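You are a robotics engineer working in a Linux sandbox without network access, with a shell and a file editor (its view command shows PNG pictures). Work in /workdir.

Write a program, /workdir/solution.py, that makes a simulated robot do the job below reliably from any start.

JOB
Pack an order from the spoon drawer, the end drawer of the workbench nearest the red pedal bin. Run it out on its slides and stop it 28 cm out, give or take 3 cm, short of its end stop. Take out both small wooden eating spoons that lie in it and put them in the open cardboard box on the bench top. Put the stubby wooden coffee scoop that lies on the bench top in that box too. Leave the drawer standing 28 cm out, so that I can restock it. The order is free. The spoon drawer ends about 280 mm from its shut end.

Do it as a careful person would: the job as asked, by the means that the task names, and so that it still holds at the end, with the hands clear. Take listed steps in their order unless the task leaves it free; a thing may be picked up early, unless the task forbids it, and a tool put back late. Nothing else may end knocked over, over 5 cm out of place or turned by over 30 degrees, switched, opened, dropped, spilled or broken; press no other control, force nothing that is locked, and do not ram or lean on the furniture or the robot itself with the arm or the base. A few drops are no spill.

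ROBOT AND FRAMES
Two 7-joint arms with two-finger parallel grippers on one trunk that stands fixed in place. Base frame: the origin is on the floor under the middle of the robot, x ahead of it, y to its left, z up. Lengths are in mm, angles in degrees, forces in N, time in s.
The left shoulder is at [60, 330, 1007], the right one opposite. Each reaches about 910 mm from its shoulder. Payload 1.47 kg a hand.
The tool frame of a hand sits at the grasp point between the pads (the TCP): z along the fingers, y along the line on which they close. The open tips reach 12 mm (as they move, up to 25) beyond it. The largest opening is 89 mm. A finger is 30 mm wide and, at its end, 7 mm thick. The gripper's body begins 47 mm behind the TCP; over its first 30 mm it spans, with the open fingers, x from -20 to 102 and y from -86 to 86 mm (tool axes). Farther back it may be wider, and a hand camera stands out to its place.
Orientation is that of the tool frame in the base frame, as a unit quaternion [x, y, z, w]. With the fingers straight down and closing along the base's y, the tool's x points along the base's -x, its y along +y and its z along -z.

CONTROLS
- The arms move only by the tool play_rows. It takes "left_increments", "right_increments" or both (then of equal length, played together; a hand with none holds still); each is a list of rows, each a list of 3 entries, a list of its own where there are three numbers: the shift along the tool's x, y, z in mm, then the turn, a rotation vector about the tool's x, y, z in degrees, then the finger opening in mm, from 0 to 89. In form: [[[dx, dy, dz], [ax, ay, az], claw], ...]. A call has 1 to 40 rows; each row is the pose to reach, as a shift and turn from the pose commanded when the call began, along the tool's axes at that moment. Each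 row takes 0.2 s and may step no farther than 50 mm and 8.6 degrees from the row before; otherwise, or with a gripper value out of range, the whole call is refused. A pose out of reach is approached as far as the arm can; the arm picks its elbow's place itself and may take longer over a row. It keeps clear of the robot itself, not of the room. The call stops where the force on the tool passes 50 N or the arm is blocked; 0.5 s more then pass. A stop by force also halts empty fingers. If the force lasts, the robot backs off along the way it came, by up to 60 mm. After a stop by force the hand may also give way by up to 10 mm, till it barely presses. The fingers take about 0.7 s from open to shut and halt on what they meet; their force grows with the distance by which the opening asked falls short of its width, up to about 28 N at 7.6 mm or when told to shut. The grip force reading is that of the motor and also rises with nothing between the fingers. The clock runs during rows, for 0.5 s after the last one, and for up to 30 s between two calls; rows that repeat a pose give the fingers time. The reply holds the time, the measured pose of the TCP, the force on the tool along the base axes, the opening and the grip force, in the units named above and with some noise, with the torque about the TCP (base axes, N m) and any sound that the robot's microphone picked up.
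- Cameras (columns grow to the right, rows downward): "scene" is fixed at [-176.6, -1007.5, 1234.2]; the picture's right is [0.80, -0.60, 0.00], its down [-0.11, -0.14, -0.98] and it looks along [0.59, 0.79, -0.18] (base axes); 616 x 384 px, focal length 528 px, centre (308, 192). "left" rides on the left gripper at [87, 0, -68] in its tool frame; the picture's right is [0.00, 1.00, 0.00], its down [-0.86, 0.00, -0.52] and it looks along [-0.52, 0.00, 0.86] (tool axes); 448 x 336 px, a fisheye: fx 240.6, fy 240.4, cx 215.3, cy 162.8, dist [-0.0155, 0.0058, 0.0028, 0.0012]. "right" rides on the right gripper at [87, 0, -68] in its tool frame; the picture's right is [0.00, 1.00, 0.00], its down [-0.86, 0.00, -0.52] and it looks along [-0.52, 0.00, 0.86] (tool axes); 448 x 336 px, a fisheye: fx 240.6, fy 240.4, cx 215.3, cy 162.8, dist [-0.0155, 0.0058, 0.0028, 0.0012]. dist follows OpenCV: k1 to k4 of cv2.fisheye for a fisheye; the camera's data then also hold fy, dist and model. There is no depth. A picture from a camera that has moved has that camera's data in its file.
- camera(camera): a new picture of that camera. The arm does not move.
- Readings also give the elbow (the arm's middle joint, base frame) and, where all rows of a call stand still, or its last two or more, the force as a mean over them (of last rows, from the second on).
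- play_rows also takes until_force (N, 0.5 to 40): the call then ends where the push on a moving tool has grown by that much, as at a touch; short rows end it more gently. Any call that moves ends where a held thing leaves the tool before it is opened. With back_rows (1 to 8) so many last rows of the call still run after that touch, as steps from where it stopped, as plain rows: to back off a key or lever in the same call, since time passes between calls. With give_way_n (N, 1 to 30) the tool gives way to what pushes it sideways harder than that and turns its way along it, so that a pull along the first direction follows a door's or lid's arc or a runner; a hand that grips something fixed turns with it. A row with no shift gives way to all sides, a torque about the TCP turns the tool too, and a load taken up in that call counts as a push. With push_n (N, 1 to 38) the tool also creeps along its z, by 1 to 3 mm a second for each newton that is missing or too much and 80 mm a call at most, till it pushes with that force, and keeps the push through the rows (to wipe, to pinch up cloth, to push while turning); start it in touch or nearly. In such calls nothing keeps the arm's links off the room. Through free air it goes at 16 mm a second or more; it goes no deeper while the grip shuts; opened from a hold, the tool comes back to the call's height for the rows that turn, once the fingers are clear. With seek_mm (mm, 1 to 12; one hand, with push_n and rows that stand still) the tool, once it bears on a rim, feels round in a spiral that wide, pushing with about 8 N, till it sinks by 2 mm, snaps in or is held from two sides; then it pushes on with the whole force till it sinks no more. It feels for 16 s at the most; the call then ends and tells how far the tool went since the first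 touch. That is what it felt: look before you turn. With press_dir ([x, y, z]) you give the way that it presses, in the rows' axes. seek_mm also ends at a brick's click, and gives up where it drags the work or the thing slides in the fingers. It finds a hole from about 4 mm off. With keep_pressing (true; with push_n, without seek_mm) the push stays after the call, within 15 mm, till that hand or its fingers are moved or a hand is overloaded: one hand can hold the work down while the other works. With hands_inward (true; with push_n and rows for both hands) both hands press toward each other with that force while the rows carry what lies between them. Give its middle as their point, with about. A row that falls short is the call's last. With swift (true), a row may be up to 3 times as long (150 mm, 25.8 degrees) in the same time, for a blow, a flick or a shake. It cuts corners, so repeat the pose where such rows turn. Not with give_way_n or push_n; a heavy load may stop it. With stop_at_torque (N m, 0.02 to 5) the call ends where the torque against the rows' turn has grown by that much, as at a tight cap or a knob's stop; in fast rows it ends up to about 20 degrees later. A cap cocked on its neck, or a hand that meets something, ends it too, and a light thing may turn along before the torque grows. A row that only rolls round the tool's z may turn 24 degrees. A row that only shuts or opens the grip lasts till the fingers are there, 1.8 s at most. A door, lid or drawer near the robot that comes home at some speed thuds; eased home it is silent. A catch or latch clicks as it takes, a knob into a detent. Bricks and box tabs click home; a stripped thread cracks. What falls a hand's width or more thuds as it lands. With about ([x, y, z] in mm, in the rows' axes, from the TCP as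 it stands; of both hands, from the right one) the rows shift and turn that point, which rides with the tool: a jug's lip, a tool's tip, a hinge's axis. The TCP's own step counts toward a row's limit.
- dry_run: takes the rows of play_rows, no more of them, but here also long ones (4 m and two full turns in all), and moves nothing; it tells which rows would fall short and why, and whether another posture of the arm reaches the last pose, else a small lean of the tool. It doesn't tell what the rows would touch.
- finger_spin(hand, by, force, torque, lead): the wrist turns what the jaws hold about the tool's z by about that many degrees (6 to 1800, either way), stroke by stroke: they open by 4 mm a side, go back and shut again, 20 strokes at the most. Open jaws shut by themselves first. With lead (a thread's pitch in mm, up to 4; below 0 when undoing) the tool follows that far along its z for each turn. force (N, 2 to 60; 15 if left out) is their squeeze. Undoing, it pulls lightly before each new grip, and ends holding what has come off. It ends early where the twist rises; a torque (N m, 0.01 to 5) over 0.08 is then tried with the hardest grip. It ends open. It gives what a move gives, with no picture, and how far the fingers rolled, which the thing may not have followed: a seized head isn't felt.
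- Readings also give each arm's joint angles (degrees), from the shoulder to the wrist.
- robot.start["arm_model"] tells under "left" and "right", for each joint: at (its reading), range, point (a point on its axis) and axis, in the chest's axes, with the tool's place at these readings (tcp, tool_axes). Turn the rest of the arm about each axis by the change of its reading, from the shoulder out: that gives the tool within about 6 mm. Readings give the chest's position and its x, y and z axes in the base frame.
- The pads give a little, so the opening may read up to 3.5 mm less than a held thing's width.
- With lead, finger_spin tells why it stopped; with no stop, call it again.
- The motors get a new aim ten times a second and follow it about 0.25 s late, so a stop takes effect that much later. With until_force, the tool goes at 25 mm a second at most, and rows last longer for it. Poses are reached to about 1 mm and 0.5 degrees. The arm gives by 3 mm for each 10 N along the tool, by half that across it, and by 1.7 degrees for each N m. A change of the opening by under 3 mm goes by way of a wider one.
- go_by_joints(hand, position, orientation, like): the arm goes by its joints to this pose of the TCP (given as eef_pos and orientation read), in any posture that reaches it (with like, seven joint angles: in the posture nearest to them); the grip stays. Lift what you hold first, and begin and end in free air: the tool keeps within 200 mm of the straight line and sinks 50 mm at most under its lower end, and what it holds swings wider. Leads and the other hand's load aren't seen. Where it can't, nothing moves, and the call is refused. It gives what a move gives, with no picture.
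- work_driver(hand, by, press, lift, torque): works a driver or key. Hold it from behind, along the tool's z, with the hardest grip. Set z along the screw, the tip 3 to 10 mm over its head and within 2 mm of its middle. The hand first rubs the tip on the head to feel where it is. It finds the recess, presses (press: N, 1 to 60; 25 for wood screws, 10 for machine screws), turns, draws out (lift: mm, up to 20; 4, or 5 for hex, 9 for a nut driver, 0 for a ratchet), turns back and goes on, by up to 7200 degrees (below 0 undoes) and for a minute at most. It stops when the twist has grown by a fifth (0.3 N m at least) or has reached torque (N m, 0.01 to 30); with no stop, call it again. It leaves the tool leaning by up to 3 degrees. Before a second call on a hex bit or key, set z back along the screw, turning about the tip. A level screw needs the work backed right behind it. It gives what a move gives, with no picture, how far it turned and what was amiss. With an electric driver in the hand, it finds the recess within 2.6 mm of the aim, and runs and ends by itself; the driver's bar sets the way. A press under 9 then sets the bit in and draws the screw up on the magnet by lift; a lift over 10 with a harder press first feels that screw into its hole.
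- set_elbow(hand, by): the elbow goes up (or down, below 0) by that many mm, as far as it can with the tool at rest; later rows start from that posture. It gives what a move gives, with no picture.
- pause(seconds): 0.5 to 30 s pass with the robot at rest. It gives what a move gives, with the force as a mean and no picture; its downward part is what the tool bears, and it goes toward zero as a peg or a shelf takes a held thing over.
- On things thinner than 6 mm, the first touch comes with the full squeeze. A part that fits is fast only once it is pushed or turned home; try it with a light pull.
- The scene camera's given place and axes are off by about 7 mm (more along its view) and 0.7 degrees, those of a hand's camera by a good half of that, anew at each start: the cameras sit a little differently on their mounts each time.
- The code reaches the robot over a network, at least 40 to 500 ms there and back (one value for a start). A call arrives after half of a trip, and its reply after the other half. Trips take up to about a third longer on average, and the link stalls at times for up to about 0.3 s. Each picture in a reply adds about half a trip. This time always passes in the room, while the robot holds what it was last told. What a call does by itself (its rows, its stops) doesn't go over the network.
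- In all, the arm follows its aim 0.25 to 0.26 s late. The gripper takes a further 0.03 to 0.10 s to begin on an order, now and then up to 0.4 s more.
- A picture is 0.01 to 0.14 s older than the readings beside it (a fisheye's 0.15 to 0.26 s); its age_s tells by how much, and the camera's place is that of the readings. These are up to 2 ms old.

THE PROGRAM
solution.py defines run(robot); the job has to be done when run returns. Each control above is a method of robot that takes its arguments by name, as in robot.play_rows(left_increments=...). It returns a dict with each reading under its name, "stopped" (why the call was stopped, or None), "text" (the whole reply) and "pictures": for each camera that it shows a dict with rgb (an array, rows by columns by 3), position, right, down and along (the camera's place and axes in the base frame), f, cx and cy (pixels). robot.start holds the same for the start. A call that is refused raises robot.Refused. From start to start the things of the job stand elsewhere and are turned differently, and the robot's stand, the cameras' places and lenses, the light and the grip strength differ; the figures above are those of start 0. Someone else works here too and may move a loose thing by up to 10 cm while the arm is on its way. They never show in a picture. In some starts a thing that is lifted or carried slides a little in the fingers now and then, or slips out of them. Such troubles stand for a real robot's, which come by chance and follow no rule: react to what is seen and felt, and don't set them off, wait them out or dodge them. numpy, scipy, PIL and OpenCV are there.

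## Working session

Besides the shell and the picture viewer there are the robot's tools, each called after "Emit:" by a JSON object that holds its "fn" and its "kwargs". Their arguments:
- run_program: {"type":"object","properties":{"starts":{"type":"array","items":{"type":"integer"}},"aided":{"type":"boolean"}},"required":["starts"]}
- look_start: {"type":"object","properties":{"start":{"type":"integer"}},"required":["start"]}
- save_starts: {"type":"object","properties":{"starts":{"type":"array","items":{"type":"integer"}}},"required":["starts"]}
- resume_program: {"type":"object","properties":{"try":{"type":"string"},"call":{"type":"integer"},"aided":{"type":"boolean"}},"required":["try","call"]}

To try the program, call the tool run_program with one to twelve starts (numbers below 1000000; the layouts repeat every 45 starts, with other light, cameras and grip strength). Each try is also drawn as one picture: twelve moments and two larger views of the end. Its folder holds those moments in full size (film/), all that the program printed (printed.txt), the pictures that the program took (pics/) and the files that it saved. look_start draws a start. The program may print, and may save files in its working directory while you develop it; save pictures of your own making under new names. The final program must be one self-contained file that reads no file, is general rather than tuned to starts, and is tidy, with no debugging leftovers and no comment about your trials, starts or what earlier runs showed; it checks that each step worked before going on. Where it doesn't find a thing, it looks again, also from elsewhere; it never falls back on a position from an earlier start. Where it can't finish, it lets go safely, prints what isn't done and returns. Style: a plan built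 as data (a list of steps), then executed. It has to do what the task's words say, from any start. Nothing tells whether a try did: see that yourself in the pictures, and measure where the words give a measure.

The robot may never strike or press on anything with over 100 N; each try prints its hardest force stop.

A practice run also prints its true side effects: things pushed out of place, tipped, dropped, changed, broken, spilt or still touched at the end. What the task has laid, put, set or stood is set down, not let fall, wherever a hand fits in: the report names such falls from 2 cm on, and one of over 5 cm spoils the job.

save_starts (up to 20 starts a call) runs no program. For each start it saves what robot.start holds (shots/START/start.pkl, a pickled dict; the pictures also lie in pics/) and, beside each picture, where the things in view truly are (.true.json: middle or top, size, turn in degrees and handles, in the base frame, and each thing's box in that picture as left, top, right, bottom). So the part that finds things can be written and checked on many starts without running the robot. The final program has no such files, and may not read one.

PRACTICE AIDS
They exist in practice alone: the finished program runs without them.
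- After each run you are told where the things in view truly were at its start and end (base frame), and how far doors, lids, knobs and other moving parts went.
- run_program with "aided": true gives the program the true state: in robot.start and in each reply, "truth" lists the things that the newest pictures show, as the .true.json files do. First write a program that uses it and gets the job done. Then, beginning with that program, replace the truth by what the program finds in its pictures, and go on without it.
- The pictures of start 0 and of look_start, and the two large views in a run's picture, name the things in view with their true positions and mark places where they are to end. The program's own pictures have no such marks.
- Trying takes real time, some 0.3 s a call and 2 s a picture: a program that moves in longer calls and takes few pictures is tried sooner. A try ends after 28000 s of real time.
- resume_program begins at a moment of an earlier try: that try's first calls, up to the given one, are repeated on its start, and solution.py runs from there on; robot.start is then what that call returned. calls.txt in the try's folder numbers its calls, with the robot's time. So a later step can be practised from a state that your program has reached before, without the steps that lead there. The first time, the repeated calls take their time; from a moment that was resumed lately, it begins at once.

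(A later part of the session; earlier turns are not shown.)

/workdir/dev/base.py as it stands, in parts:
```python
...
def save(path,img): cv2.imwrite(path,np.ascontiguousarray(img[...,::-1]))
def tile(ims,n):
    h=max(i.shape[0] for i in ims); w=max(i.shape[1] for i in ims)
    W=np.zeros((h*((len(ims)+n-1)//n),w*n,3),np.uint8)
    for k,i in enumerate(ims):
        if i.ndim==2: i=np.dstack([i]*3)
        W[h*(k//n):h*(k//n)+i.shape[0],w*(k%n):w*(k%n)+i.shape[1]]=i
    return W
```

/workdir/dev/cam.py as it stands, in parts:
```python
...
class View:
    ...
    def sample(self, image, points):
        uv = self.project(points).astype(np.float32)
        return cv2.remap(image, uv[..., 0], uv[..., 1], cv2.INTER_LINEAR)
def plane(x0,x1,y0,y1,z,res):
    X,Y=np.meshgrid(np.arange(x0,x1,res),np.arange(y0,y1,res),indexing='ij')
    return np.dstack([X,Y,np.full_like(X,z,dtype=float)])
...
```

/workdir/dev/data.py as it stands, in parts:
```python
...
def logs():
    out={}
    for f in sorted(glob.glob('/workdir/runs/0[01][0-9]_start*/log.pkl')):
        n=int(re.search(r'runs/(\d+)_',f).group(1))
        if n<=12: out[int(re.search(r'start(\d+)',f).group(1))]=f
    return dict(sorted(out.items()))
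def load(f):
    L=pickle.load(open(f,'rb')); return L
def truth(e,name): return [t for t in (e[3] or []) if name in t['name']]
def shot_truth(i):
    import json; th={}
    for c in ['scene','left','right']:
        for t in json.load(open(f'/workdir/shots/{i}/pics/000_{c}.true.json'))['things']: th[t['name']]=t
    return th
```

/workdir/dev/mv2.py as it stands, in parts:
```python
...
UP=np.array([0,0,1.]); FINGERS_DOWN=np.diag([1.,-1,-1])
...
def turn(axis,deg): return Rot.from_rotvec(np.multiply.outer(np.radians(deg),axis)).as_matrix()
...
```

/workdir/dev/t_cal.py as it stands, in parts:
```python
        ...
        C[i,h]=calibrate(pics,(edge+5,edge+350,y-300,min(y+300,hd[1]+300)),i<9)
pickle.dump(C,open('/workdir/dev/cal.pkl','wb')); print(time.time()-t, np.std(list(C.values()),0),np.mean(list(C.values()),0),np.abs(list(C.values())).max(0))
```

View /workdir/pics/t.png

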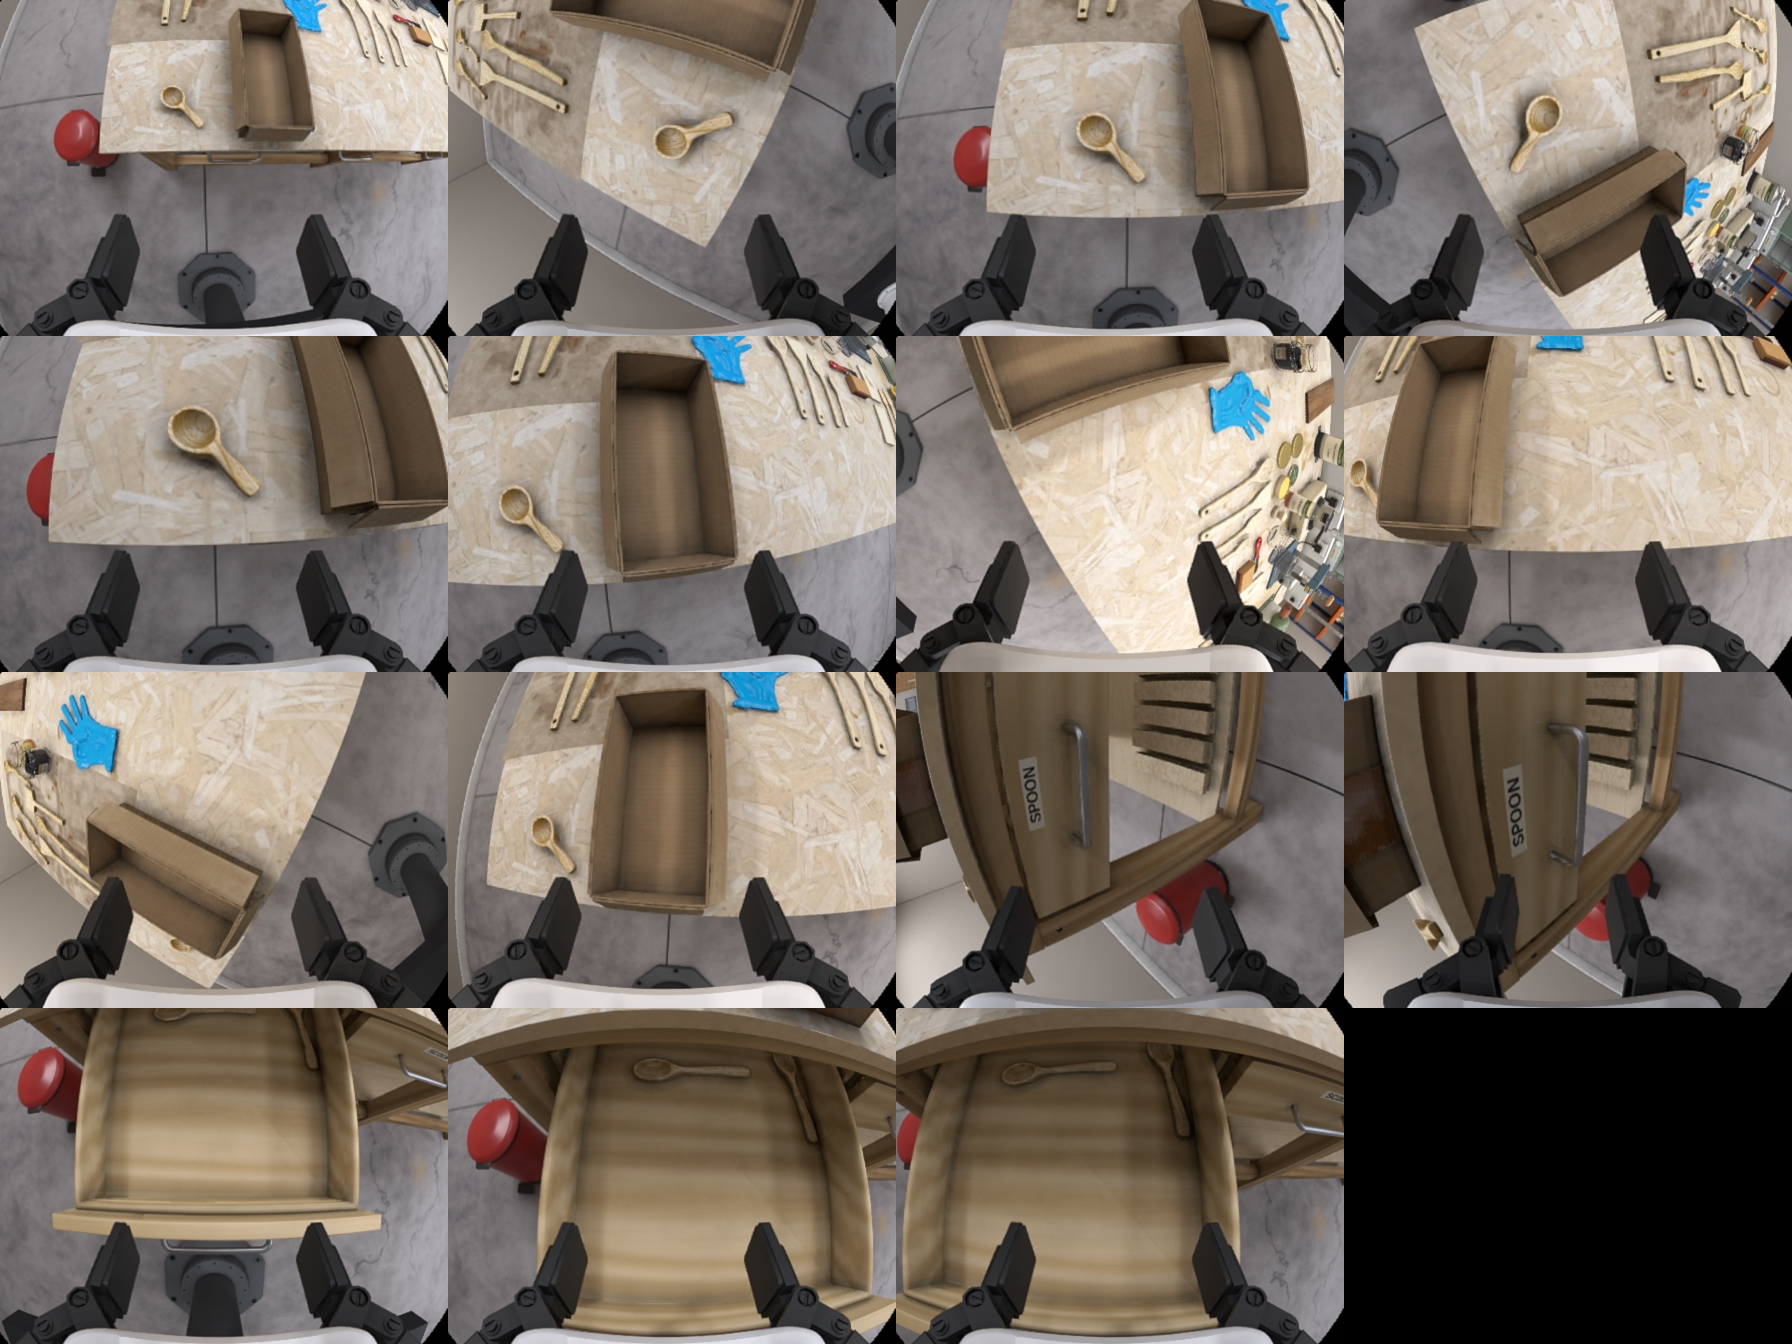

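View /workdir/start0/pics/000_scene.png

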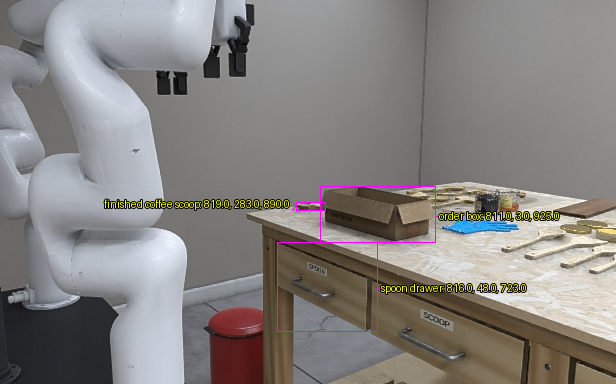

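```bash
cd /workdir; cat > dev/t.py <<'E'
import sys; sys.path.insert(0,'/workdir/dev')
from base import *; from data import *; from cam import *
cal=pickle.load(open('dev/cal.pkl','rb'))
ims=[]
for i,f in list(logs().items())[0:45:3]:
    L=load(f)
    e=[e for e in L if e[0]=='drawer'][1]
    v=View(e[2],cal[i,'left'])
    for t in truth(e,'eating'):
        a=np.radians(t['yaw']); u=np.array([np.cos(a),np.sin(a),0]); w=np.array([-u[1],u[0],0])
        S,T=np.meshgrid(np.arange(-105,105,.6),np.arange(-40,40,.6))
        P=np.array(t['centre'])*[1,1,0]+[0,0,704]+S[...,None]*u+T[...,None]*w
        im=v.sample(v.rgb,P); cv2.putText(im,'%d %d'%(i,t['yaw']),(2,12),0,.4,(255,0,0)); ims.append(im)
    e=[e for e in L if e[0]=='scoop'][0]
    v=View(e[2],cal[i,'left'])
    for t in truth(e,'scoop'):
        a=np.radians(t['yaw']); u=np.array([np.cos(a),np.sin(a),0]); w=np.array([-u[1],u[0],0])
        P=np.array(t['centre'])*[1,1,0]+[0,0,890]+S[...,None]*u+T[...,None]*w
        im=v.sample(v.rgb,P); cv2.putText(im,'%d %d'%(i,t['yaw']),(2,12),0,.4,(255,0,0)); ims.append(im)
save('pics/t.png',tile(ims,5))
E
python3 dev/t.py
```

```text
(no output)
```

View /workdir/pics/t.png

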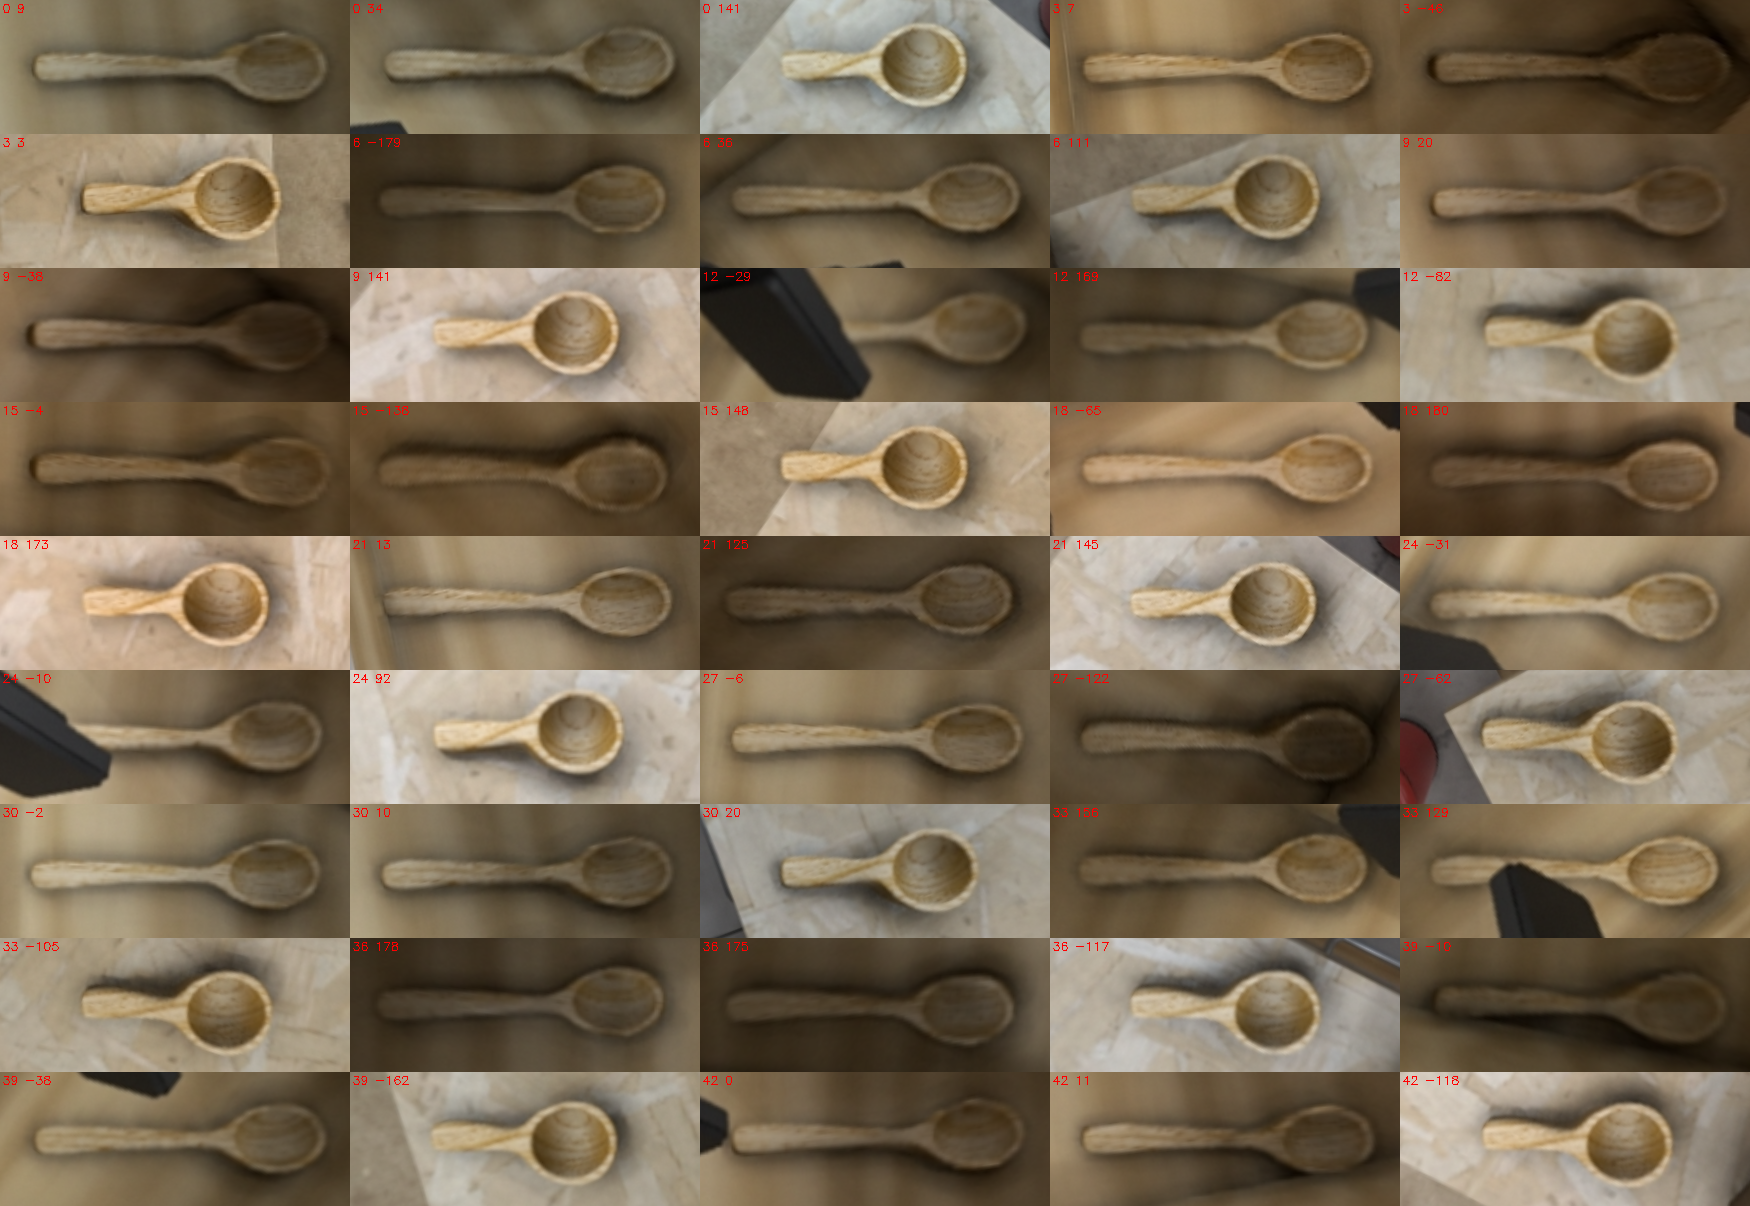

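```bash
cd /workdir; cat > dev/match.py <<'E'
import cv2, numpy as np
from scipy.optimize import minimize
from scipy.ndimage import map_coordinates
from cam import *
from hand import along
from mv2 import turn, UP
def outline(handle, bowl, heights):
    """handle: (s, half width) corners; bowl: centre, half length, half width"""
    c,a,b=bowl
    t=np.radians(np.linspace(148,0,30))
    half=np.vstack([handle,np.column_stack([c+a*np.cos(t),b*np.sin(t)])])
    ring=np.vstack([half,half[-2::-1]*[1,-1]])
    run=np.r_[0,np.cumsum(np.linalg.norm(np.diff(ring,axis=0),axis=1))]
    at=np.linspace(0,run[-1],int(run[-1]/3),endpoint=False)
    p=np.column_stack([np.interp(at,run,ring[:,k]) for k in (0,1)])
    d=np.roll(p,-1,0)-np.roll(p,1,0); d/=np.linalg.norm(d,axis=1,keepdims=True)
    z=np.interp(p[:,0],[c-a-15,c-a],heights)
    return np.column_stack([p,z]),np.column_stack([d[:,1],-d[:,0],0*z])
SPOON=outline([(-86,0),(-85.5,5),(-81,8),(-74,8.5),(-40,7.5),(13,4.7),(22,6)],(56.5,29.5,20.3),(5,10))
SCOOP=outline([(-57,0),(-57,7),(-54,9.5),(-46,10),(-8,6.5),(1,8)],(31,26,24.5),(13,17))
def tone(rgb,mix):
    return cv2.GaussianBlur(np.log(rgb.astype(np.float32)+8)@np.float32(mix),(0,0),.6)
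def finger_free(opening=89):
    m=np.ones((336,448),np.uint8)
    for poly in ([[108,208],[136,208],[145,275],[120,336],[10,336],[70,270]],[[296,208],[326,208],[364,270],[424,336],[312,336],[287,275]],[[0,312],[448,312],[448,336],[0,336]]):
        cv2.fillPoly(m,[np.array(poly)],0)
    return m
def contrast(view,img,mask,pts,nrm,gain,d=1.5):
    P=np.stack([pts+d*nrm,pts-d*nrm]); v=view.sample(img,P); ok=view.sample(mask,P).min(0)
    return np.tanh(gain*(v[0]-v[1]))*ok
def find(view,shape,area,z,mix,gain=8,n=3,res=2.):
    pts,nrm=shape; img=tone(view.rgb,mix); mask=finger_free()
    R=int(np.abs(pts[:,0]).max()/res)+2; pad=R*res
    grid=plane(area[0]-pad,area[1]+pad,area[2]-pad,area[3]+pad,z+pts[:,2].mean(),res)
    flat=cv2.GaussianBlur(view.sample(img,grid),(0,0),.7)
    g=np.dstack(np.gradient(flat))*(3/res)*gain*1.5; m=np.linalg.norm(g,axis=2,keepdims=True)+1e-6
    g=(g*np.tanh(m)/m*cv2.erode(view.sample(mask,grid),np.ones((3,3)))[...,None]).astype(np.float32)
    yaws=np.arange(0,360,4); S=[]
    for a in yaws:
        T=turn(UP,a); k=np.zeros((2*R+1,2*R+1,2),np.float32); ij=np.rint(pts@T.T/res).astype(int)+R
        np.add.at(k,(ij[:,0],ij[:,1]),(nrm@T.T)[:,:2])
        S.append(cv2.matchTemplate(g,k,cv2.TM_CCORR)/len(pts))
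    S=np.array(S); best=S.max(0); arg=S.argmax(0); out=[]
    def score(q):
        T=turn(UP,q[2]); return contrast(view,img,mask,pts@T.T+[q[0],q[1],z],nrm@T.T,gain).mean()
    for _ in range(n):
        i,j=np.unravel_index(best.argmax(),best.shape); q=np.r_[grid[i+R,j+R,:2],yaws[arg[i,j]]]; c=best[i,j]
        r=minimize(lambda q:-score(q),q,method='Nelder-Mead',options=dict(initial_simplex=q+np.vstack([np.zeros(3),np.eye(3)*2]),xatol=.1,fatol=1e-3))
        out.append((-r.fun,r.x,c)); best[max(i-12,0):i+13,max(j-12,0):j+13]=-1
    return sorted(out,key=lambda o:-o[0])
E
cat > dev/t_m.py <<'E'
import sys; sys.path.insert(0,'/workdir/dev')
from base import *; from data import *; from match import *
cal=pickle.load(open('dev/cal.pkl','rb'))
def ev(tag,idx,name,shape,z,mix,gain,area):
    pos=[];neg=[];err=[];t0=time.time()
    for i,f in logs().items():
        L=load(f); e=[e for e in L if e[0]==tag][idx]; hd=shot_truth(i)['spoon drawer']['handles'][0]
        out=find(View(e[2],cal[i,'left']),shape,np.array(area)+[hd[0],hd[0],hd[1],hd[1]],z,mix,gain,n=5)
        used=set()
        for t in truth(e,name):
            m=[k for k,o in enumerate(out) if np.hypot(*(o[1][:2]-t['centre'][:2]))<12 and abs((o[1][2]-t['yaw']+180)%360-180)<10]
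            if m:
                o=out[m[0]]; pos.append((round(o[0],2),i)); a=np.radians(t['yaw']); d=o[1][:2]-t['centre'][:2]
                err.append([d@[np.cos(a),np.sin(a)],d@[-np.sin(a),np.cos(a)],(o[1][2]-t['yaw']+180)%360-180,*d])
            else: pos.append((0,i))
            used|={k for k,o in enumerate(out) if np.hypot(*(o[1][:2]-t['centre'][:2]))<70}
        neg.append((round(max([o[0] for k,o in enumerate(out) if k not in used]+[0]),2),i))
    err=np.array(err)
    print(tag,idx,mix,gain,'t',round((time.time()-t0)/45,2),'\n pos',[(float(a),b) for a,b in sorted(pos)[:7]],'med',np.median([p[0] for p in pos]),'\n neg',[(float(a),b) for a,b in sorted(neg)[::-1][:4]],'\n err mean',err.mean(0).round(1),'sd',err.std(0).round(1),'max',np.abs(err).max(0).round(1))
if __name__=='__main__':
  for mix in ([1,0,0],[1,0,-1],[2,0,-1],[3,0,-2]):
    ev('survey',0,'scoop',SCOOP,880,mix,8,[10,330,-100,310])
  for mix in ([.4,.4,.2],):
    for g in (8,16): ev('drawer',1,'eating',SPOON,698,mix,g,[-200,140,-160,160])
E
python3 dev/t_m.py
```

```text
survey 0 [1, 0, 0] 8 t 0.52 
 pos [(0.0, 0), (0.0, 10), (0.0, 14), (0.0, 19), (0.0, 23), (0.0, 34), (0.0, 37)] med 0.61 
 neg [(0.58, 38), (0.53, 17), (0.52, 21), (0.52, 20)] 
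 err mean [-0.1 -0.6  0.6  1.8 -0.1] sd [1.9 1.  1.9 0.9 1. ] max [3.4 2.7 4.6 3.6 2.1]
survey 0 [1, 0, -1] 8 t 0.49 
 pos [(0.42, 4), (0.43, 18), (0.45, 13), (0.45, 22), (0.47, 9), (0.47, 40), (0.48, 25)] med 0.54 
 neg [(0.53, 35), (0.49, 7), (0.48, 19), (0.48, 3)] 
 err mean [-1.2 -0.7  0.5 -3.6 -1. ] sd [2.6 3.5 1.4 1.4 2.3] max [6.1 6.1 4.  6.7 5.6]
survey 0 [2, 0, -1] 8 t 0.5 
 pos [(0.64, 34), (0.68, 23), (0.7, 0), (0.7, 10), (0.71, 19), (0.71, 40), (0.71, 42)] med 0.78 
 neg [(0.57, 14), (0.51, 13), (0.51, 0), (0.5, 38)] 
 err mean [-0.1 -0.6  0.7  1.3 -0.3] sd [1.4 0.9 2.2 0.7 0.9] max [2.2 2.8 5.  2.9 1.9]
survey 0 [3, 0, -2] 8 t 0.49 
 pos [(0.8, 19), (0.81, 24), (0.81, 34), (0.82, 14), (0.83, 0), (0.83, 23), (0.84, 9)] med 0.89 
 neg [(0.59, 14), (0.59, 13), (0.57, 26), (0.57, 8)] 
 err mean [-0.1 -0.3  1.  -0.1 -0.7] sd [1.5 0.8 2.  1.2 1. ] max [4.2 2.2 4.7 4.1 3.5]
drawer 1 [0.4, 0.4, 0.2] 8 t 0.54 
 pos [(0.46, 17), (0.5, 5), (0.51, 13), (0.53, 23), (0.59, 12), (0.6, 25), (0.65, 22)] med 0.935 
 neg [(0.54, 34), (0.5, 19), (0.5, 15), (0.5, 1)] 
 err mean [ 0.6 -0.2  0.3  1.1 -0.5] sd [1.4 1.1 0.5 1.  1. ] max [4.  2.5 1.6 3.8 3.6]
drawer 1 [0.4, 0.4, 0.2] 16 t 0.69 
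 pos [(0.0, 5), (0.0, 13), (0.0, 17), (0.0, 23), (0.62, 12), (0.65, 25), (0.69, 22)] med 0.99 
 neg [(0.61, 18), (0.61, 5), (0.56, 3), (0.55, 32)] 
 err mean [ 0.6 -0.1  0.2  1.2 -0.4] sd [1.5 1.  0.5 1.1 1. ] max [4.1 2.3 1.6 3.7 3.5]
```

```bash
cd /workdir; cat > dev/t.py <<'E'
import sys; sys.path.insert(0,'/workdir/dev')
from t_m import *
ev('scoop',0,'scoop',SCOOP,880,[3,0,-2],8,[10,330,-100,310])
ev('scoop',0,'scoop',SCOOP,880,[3,0,-2],5,[10,330,-100,310])
ev('survey',0,'scoop',SCOOP,880,[3,0,-2],5,[10,330,-100,310])
for mix,g in (([2,0,-1],8),([.4,.4,.2],5)): ev('drawer',1,'eating',SPOON,698,mix,g,[-200,140,-160,160])
ev('drawer',0,'eating',SPOON,698,[.4,.4,.2],8,[-200,140,-160,160])
E
python3 dev/t.py
```

```text
scoop 0 [3, 0, -2] 8 t 0.48 
 pos [(0.94, 17), (0.94, 19), (0.94, 24), (0.94, 33), (0.94, 40), (0.94, 44), (0.95, 18)] med 0.97 
 neg [(0.6, 25), (0.59, 33), (0.56, 40), (0.54, 13)] 
 err mean [ 0.6 -0.4  1.1 -0.1 -0.2] sd [0.9 0.8 1.6 1.1 0.8] max [2.2 2.5 3.7 2.7 1.8]
scoop 0 [3, 0, -2] 5 t 0.43 
 pos [(0.87, 17), (0.87, 24), (0.87, 33), (0.87, 44), (0.88, 18), (0.88, 19), (0.88, 29)] med 0.91 
 neg [(0.55, 33), (0.54, 25), (0.5, 40), (0.5, 22)] 
 err mean [ 0.6 -0.4  1.1 -0.  -0.1] sd [0.8 0.7 1.6 1.  0.8] max [2.1 2.5 3.8 2.5 1.9]
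survey 0 [3, 0, -2] 5 t 0.52 
 pos [(0.65, 19), (0.65, 34), (0.67, 23), (0.67, 24), (0.69, 0), (0.69, 9), (0.69, 10)] med 0.75 
 neg [(0.52, 13), (0.52, 0), (0.51, 26), (0.5, 8)] 
 err mean [-0.4 -0.4  1.1 -0.2 -0.8] sd [1.6 0.8 1.8 1.1 1.2] max [4.1 2.3 5.  4.  4. ]
drawer 1 [2, 0, -1] 8 t 0.48 
 pos [(0.46, 13), (0.46, 17), (0.49, 5), (0.5, 23), (0.57, 12), (0.62, 25), (0.66, 8)] med 0.92 
 neg [(0.51, 32), (0.49, 34), (0.45, 26), (0.45, 0)] 
 err mean [ 0.2 -0.3  0.4  0.6 -0.3] sd [1.2 1.  0.5 1.  0.9] max [2.9 3.2 2.4 2.8 3.4]
drawer 1 [0.4, 0.4, 0.2] 5 t 0.47 
 pos [(0.44, 17), (0.46, 5), (0.46, 13), (0.47, 23), (0.51, 25), (0.53, 12), (0.6, 22)] med 0.84 
 neg [(0.45, 34), (0.43, 32), (0.4, 19), (0.4, 18)] 
 err mean [ 0.5 -0.2  0.3  1.  -0.5] sd [1.4 1.  0.4 1.  1. ] max [3.6 2.5 1.4 3.7 2.9]
drawer 0 [0.4, 0.4, 0.2] 8 t 0.52 
 pos [(0.53, 35), (0.54, 43), (0.57, 32), (0.57, 34), (0.61, 8), (0.63, 20), (0.66, 35)] med 0.91 
 neg [(0.52, 34), (0.49, 5), (0.47, 44), (0.46, 32)] 
 err mean [ 0.5 -0.1  0.2  1.  -0.2] sd [1.4 0.9 0.5 1.  1. ] max [4.3 2.  1.4 4.4 2.8]
```

```bash
cd /workdir; cat > dev/t.py <<'E'
import sys; sys.path.insert(0,'/workdir/dev')
from t_m import *
ev('drawer',1,'eating',SPOON,698,[3,0,-2],8,[-200,140,-160,160])
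ims=[]
for i,f in list(logs().items())[0:45:3]:
    L=load(f)
    e=[e for e in L if e[0]=='box'][-1]
    v=View(e[2],cal[i,e[1]])
    for t in truth(e,'box'):
        a=np.radians(t['yaw']); u=np.array([np.cos(a),np.sin(a),0]); w=np.array([-u[1],u[0],0])
        S,T=np.meshgrid(np.arange(-180,180,.65),np.arange(-110,110,.65))
        P=np.array(t['centre'])*[1,1,0]+[0,0,970]+S[...,None]*u+T[...,None]*w
        im=v.sample(v.rgb,P); cv2.putText(im,'%d %d'%(i,t['yaw']),(2,12),0,.4,(255,0,0)); ims.append(im)
save('pics/t.png',tile(ims[:12],3))
E
python3 dev/t.py
```

```text
drawer 1 [3, 0, -2] 8 t 0.5 
 pos [(0.37, 13), (0.41, 17), (0.42, 35), (0.43, 19), (0.45, 23), (0.48, 5), (0.51, 12)] med 0.81 
 neg [(0.46, 16), (0.46, 0), (0.45, 32), (0.44, 42)] 
 err mean [-0.8 -0.5  0.7 -0.3  0. ] sd [1.6 1.  0.8 1.6 1.4] max [4.7 4.3 3.  4.6 4.6]
```

View /workdir/pics/t.png

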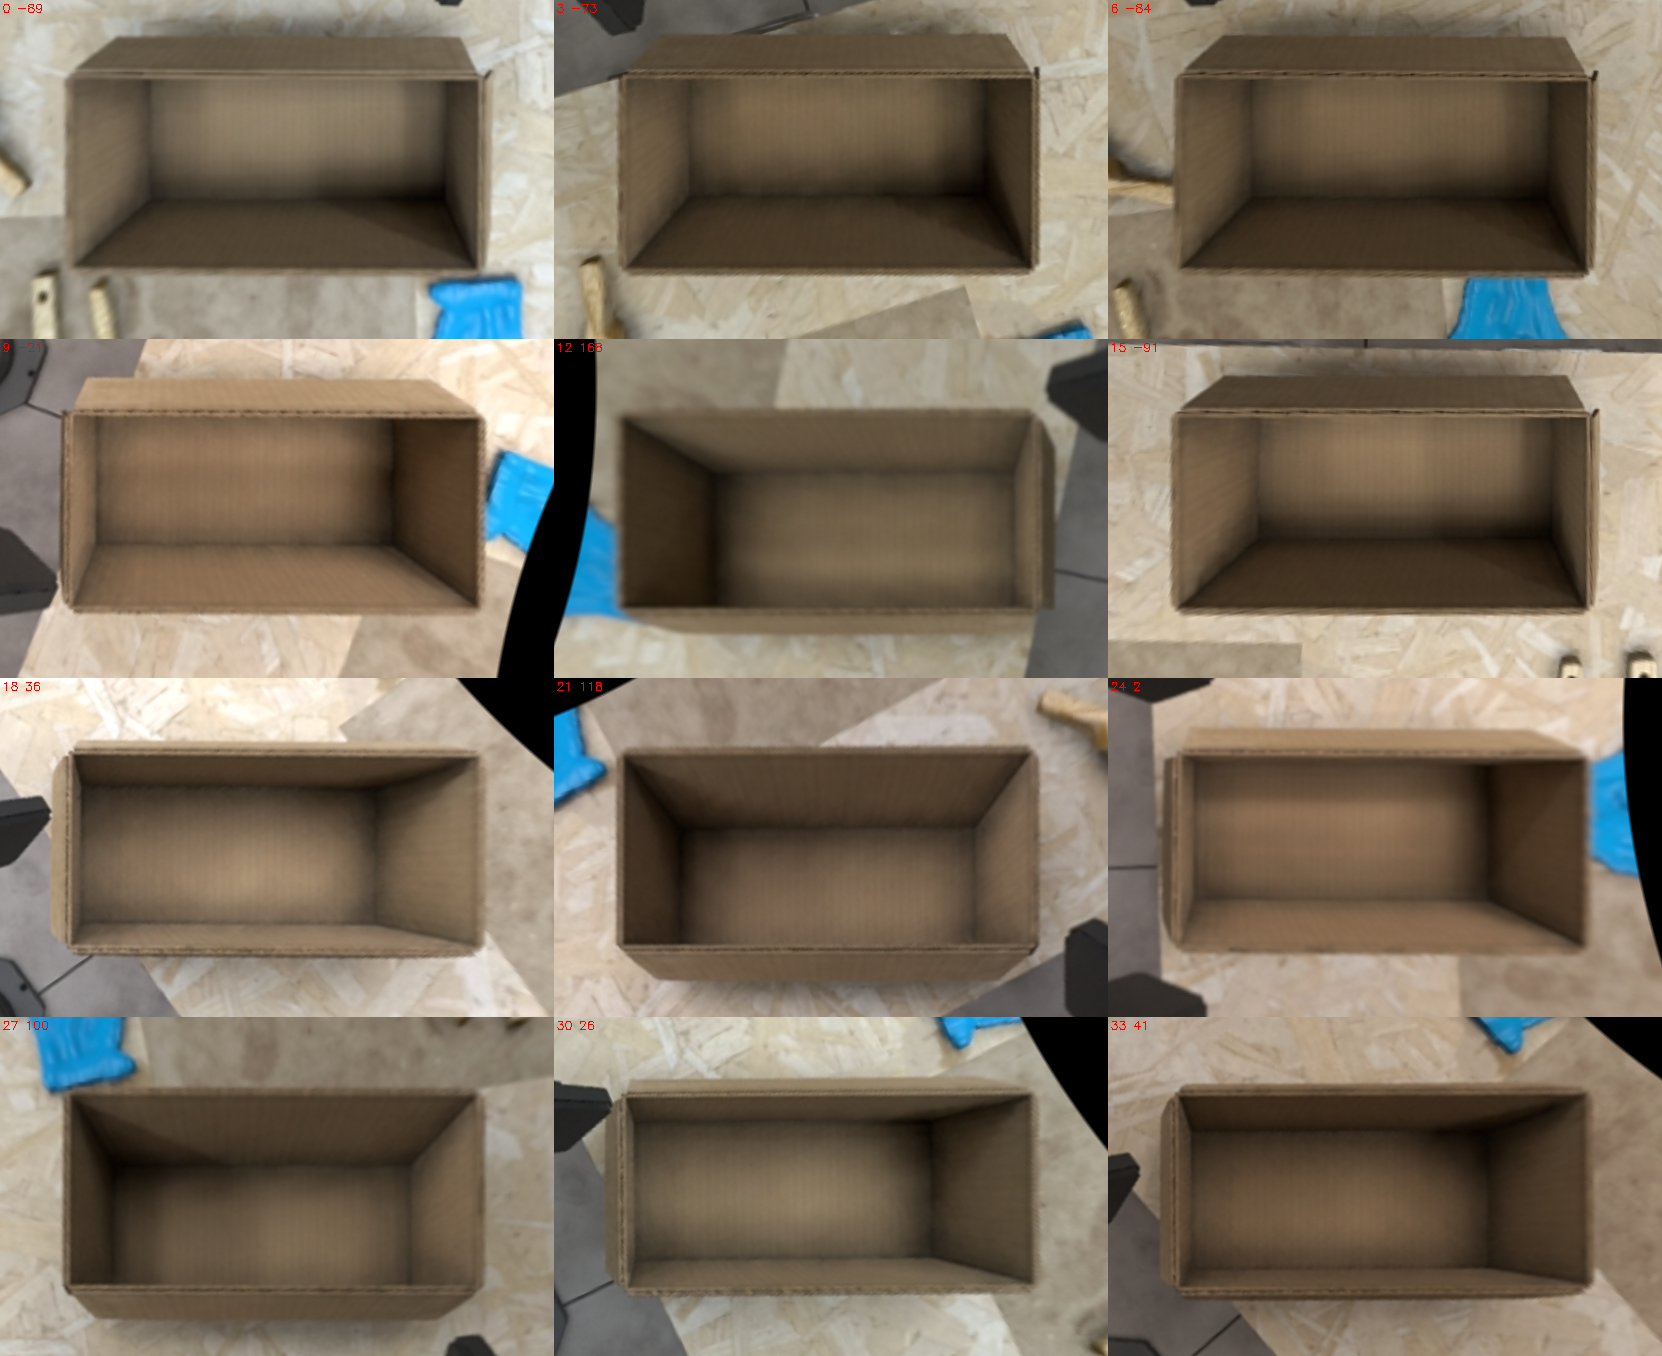

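```bash
cd /workdir; cat > dev/t_b.py <<'E'
import sys; sys.path.insert(0,'/workdir/dev')
from base import *; from data import *; from match import *
cal=pickle.load(open('dev/cal.pkl','rb'))
def rect(a,b):
    P=[];N=[]
    for s in (1,-1):
        for t in np.arange(-a+4,a-3,4): P.append([t,s*b,90]); N.append([0,s,0])
        for t in np.arange(-b+4,b-3,2.5): P.append([s*a,t,90]); N.append([s,0,0])
    return np.array(P,float),np.array(N,float)
def evb(tag,idx,shape,mix,gain,area,res=2.):
    pos=[];neg=[];err=[];t0=time.time()
    for i,f in logs().items():
        L=load(f); e=[e for e in L if e[0]==tag][idx]; hd=shot_truth(i)['spoon drawer']['handles'][0]
        out=find(View(e[2],cal[i,e[1]]),shape,np.array(area)+[hd[0],hd[0],hd[1],hd[1]],880,mix,gain,n=3,res=res)
        t=truth(e,'box')[0]; o=out[0]; a=np.radians(t['yaw']); d=o[1][:2]-t['centre'][:2]
        if np.hypot(*d)<12:
            pos.append((round(o[0],2),i)); err.append([d@[np.cos(a),np.sin(a)],d@[-np.sin(a),np.cos(a)],(o[1][2]-t['yaw']+90)%180-90,*d])
        else: pos.append((0,i)); print('miss',i,d.round(),t['centre'],o)
        neg.append((round(max([o[0] for o in out if np.hypot(*(o[1][:2]-t['centre'][:2]))>12]+[0]),2),i))
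    err=np.array(err)
    print(tag,idx,mix,gain,'t',round((time.time()-t0)/45,2),'\n pos',[(float(a),b) for a,b in sorted(pos)[:7]],'med',np.median([p[0] for p in pos]),'\n neg',[(float(a),b) for a,b in sorted(neg)[::-1][:4]],'\n err mean',err.mean(0).round(1),'sd',err.std(0).round(1),'max',np.abs(err).max(0).round(1))
if __name__=='__main__':
  for ab in ((131,61),(133,62.5),(135,64)):
    evb('box',-1,rect(*ab),[.3,.3,.4],6,[40,330,-400,200],3.)
    evb('survey',0,rect(*ab),[.3,.3,.4],6,[40,330,-400,200],3.)
E
python3 dev/t_b.py
```

```text
Traceback (most recent call last):
  File "/workdir/dev/t_b.py", line 24, in <module>
    evb('box',-1,rect(*ab),[.3,.3,.4],6,[40,330,-400,200],3.)
    ~~~^^^^^^^^^^^^^^^^^^^^^^^^^^^^^^^^^^^^^^^^^^^^^^^^^^^^^^
  File "/workdir/dev/t_b.py", line 14, in evb
    out=find(View(e[2],cal[i,e[1]]),shape,np.array(area)+[hd[0],hd[0],hd[1],hd[1]],880,mix,gain,n=3,res=res)
  File "/workdir/dev/match.py", line 41, in find
    np.add.at(k,(ij[:,0],ij[:,1]),(nrm@T.T)[:,:2])
    ~~~~~~~~~^^^^^^^^^^^^^^^^^^^^^^^^^^^^^^^^^^^^^
IndexError: index 91 is out of bounds for axis 0 with size 91
```

```bash
cd /workdir; sed -i 's/R=int(np.abs(pts\[:,0\]).max()\/res)+2/R=int(np.hypot(pts[:,0],pts[:,1]).max()\/res)+2/' dev/match.py; python3 dev/t_b.py
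```

```text
miss 22 [-38.  -3.] [774.0, -95.0, 925.0] (np.float64(0.5457774996757507), array([735.66437523, -97.89461295, 271.00066129]), np.float32(0.6191813))
box -1 [0.3, 0.3, 0.4] 6 t 0.58 
 pos [(0.0, 22), (0.65, 12), (0.65, 21), (0.66, 9), (0.66, 16), (0.66, 24), (0.67, 18)] med 0.74 
 neg [(0.55, 22), (0.51, 34), (0.5, 23), (0.5, 11)] 
 err mean [-2.6  2.3  0.1  2.1  3.4] sd [4.1 3.5 0.5 3.  4. ] max [ 8.6 10.4  2.1  7.1  9.7]
miss 10 [-25.  -4.] [687.0, 19.0, 925.0] (np.float64(0.6135880947113037), array([661.78608524,  15.44999994,  87.74227351]), np.float32(0.70805013))
survey 0 [0.3, 0.3, 0.4] 6 t 0.49 
 pos [(0.0, 10), (0.57, 18), (0.58, 4), (0.61, 7), (0.62, 26), (0.63, 8), (0.63, 14)] med 0.7 
 neg [(0.61, 10), (0.57, 2), (0.51, 35), (0.51, 7)] 
 err mean [-1.4  3.4 -0.   2.6 -1.5] sd [2.3 3.  0.7 3.2 2.9] max [9.6 7.8 1.6 7.6 7.8]
box -1 [0.3, 0.3, 0.4] 6 t 0.52 
 pos [(0.64, 9), (0.66, 14), (0.67, 41), (0.68, 16), (0.69, 18), (0.69, 30), (0.7, 12)] med 0.8 
 neg [(0.55, 38), (0.55, 22), (0.55, 20), (0.54, 34)] 
 err mean [-2.2  2.9  0.   2.5  2.6] sd [2.3 3.2 0.2 2.8 2.9] max [6.4 8.6 0.5 6.8 7.9]
miss 10 [-23.  -5.] [687.0, 19.0, 925.0] (np.float64(0.6035985350608826), array([664.15594208,  14.37351751,  88.11447488]), np.float32(0.68070465))
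survey 0 [0.3, 0.3, 0.4] 6 t 0.47 
 pos [(0.0, 10), (0.6, 7), (0.6, 8), (0.61, 18), (0.61, 26), (0.63, 4), (0.63, 30)] med 0.68 
 neg [(0.6, 10), (0.55, 37), (0.55, 2), (0.54, 35)] 
 err mean [-1.2  3.6  0.   3.7 -2.2] sd [2.5 3.7 0.5 3.  2.7] max [6.6 8.  1.2 7.9 8.4]
box -1 [0.3, 0.3, 0.4] 6 t 0.49 
 pos [(0.57, 5), (0.63, 33), (0.64, 4), (0.64, 40), (0.65, 42), (0.68, 0), (0.69, 1)] med 0.79 
 neg [(0.56, 20), (0.55, 24), (0.55, 23), (0.54, 35)] 
 err mean [-2.6  4.  -0.   1.4  2.8] sd [3.7 3.1 0.3 5.3 2.9] max [10.4  9.5  0.7 10.4  7.8]
miss 10 [-22.  -5.] [687.0, 19.0, 925.0] (np.float64(0.5730187296867371), array([665.46813303,  13.97494704, 268.02073121]), np.float32(0.6458182))
survey 0 [0.3, 0.3, 0.4] 6 t 0.48 
 pos [(0.0, 10), (0.5, 26), (0.51, 8), (0.51, 22), (0.52, 0), (0.52, 7), (0.52, 34)] med 0.59 
 neg [(0.57, 10), (0.53, 2), (0.52, 37), (0.52, 35)] 
 err mean [-1.1  3.5 -0.1  4.2 -2.2] sd [3.1 4.3 0.7 3.2 3. ] max [6.8 9.  3.7 8.8 9.5]
```

```bash
cd /workdir; cat > dev/t.py <<'E'
import sys; sys.path.insert(0,'/workdir/dev')
from base import *; from data import *; from match import *
cal=pickle.load(open('dev/cal.pkl','rb'))
offs=np.arange(-12,26,.5); zs=np.arange(880,985,1.)
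acc={k:np.zeros((len(zs),len(offs))) for k in range(4)}
for i,f in logs().items():
  for e in load(f):
    if e[0] not in('box','survey','cal') or not truth(e,'box'): continue
    v=View(e[2],cal[i,e[1]]); t=truth(e,'box')[0]; T=turn(UP,t['yaw']); c=np.array(t['centre'])*[1,1,0]
    img=tone(v.rgb,[0,0,1]); mask=finger_free()
    for k,(n,h,l) in enumerate((([1,0,0],135,50),([-1,0,0],135,50),([0,1,0],64,110),([0,-1,0],64,110))):
        n=T@n; w=np.cross(UP,n)
        for s in np.linspace(-l,l,7):
            P=c+s*w+(h+offs)[None,:,None]*n+zs[:,None,None]*UP
            a=v.sample(img,P+n*1.2); b=v.sample(img,P-n*1.2); ok=v.sample(mask,P)
            acc[k]+=np.clip((a-b)*2,0,1)**2*ok
ims=[cv2.resize((np.clip(acc[k]/acc[k].max()*2,0,1)*255).astype(np.uint8)[::-1],None,fx=5,fy=7,interpolation=cv2.INTER_NEAREST) for k in range(4)]
save('pics/t.png',tile(ims,4))
for k in range(4):
    for lo,hi in ((960,985),(895,935),(880,890)):
        A=acc[k]*((zs>=lo)&(zs<hi))[:,None]; i,j=np.unravel_index(A.argmax(),A.shape); print(k,zs[i],offs[j]+(135 if k<2 else 64),A[i,j].round())
E
python3 dev/t.py
```

```text
0 972.0 129.5 716.0
0 932.0 153.0 252.0
0 881.0 132.5 113.0
1 972.0 133.5 659.0
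1 927.0 153.5 316.0
1 880.0 135.5 163.0
2 972.0 64.0 862.0
2 934.0 89.5 243.0
2 881.0 67.0 120.0
3 972.0 58.5 642.0
3 933.0 83.0 399.0
3 880.0 60.0 105.0
```

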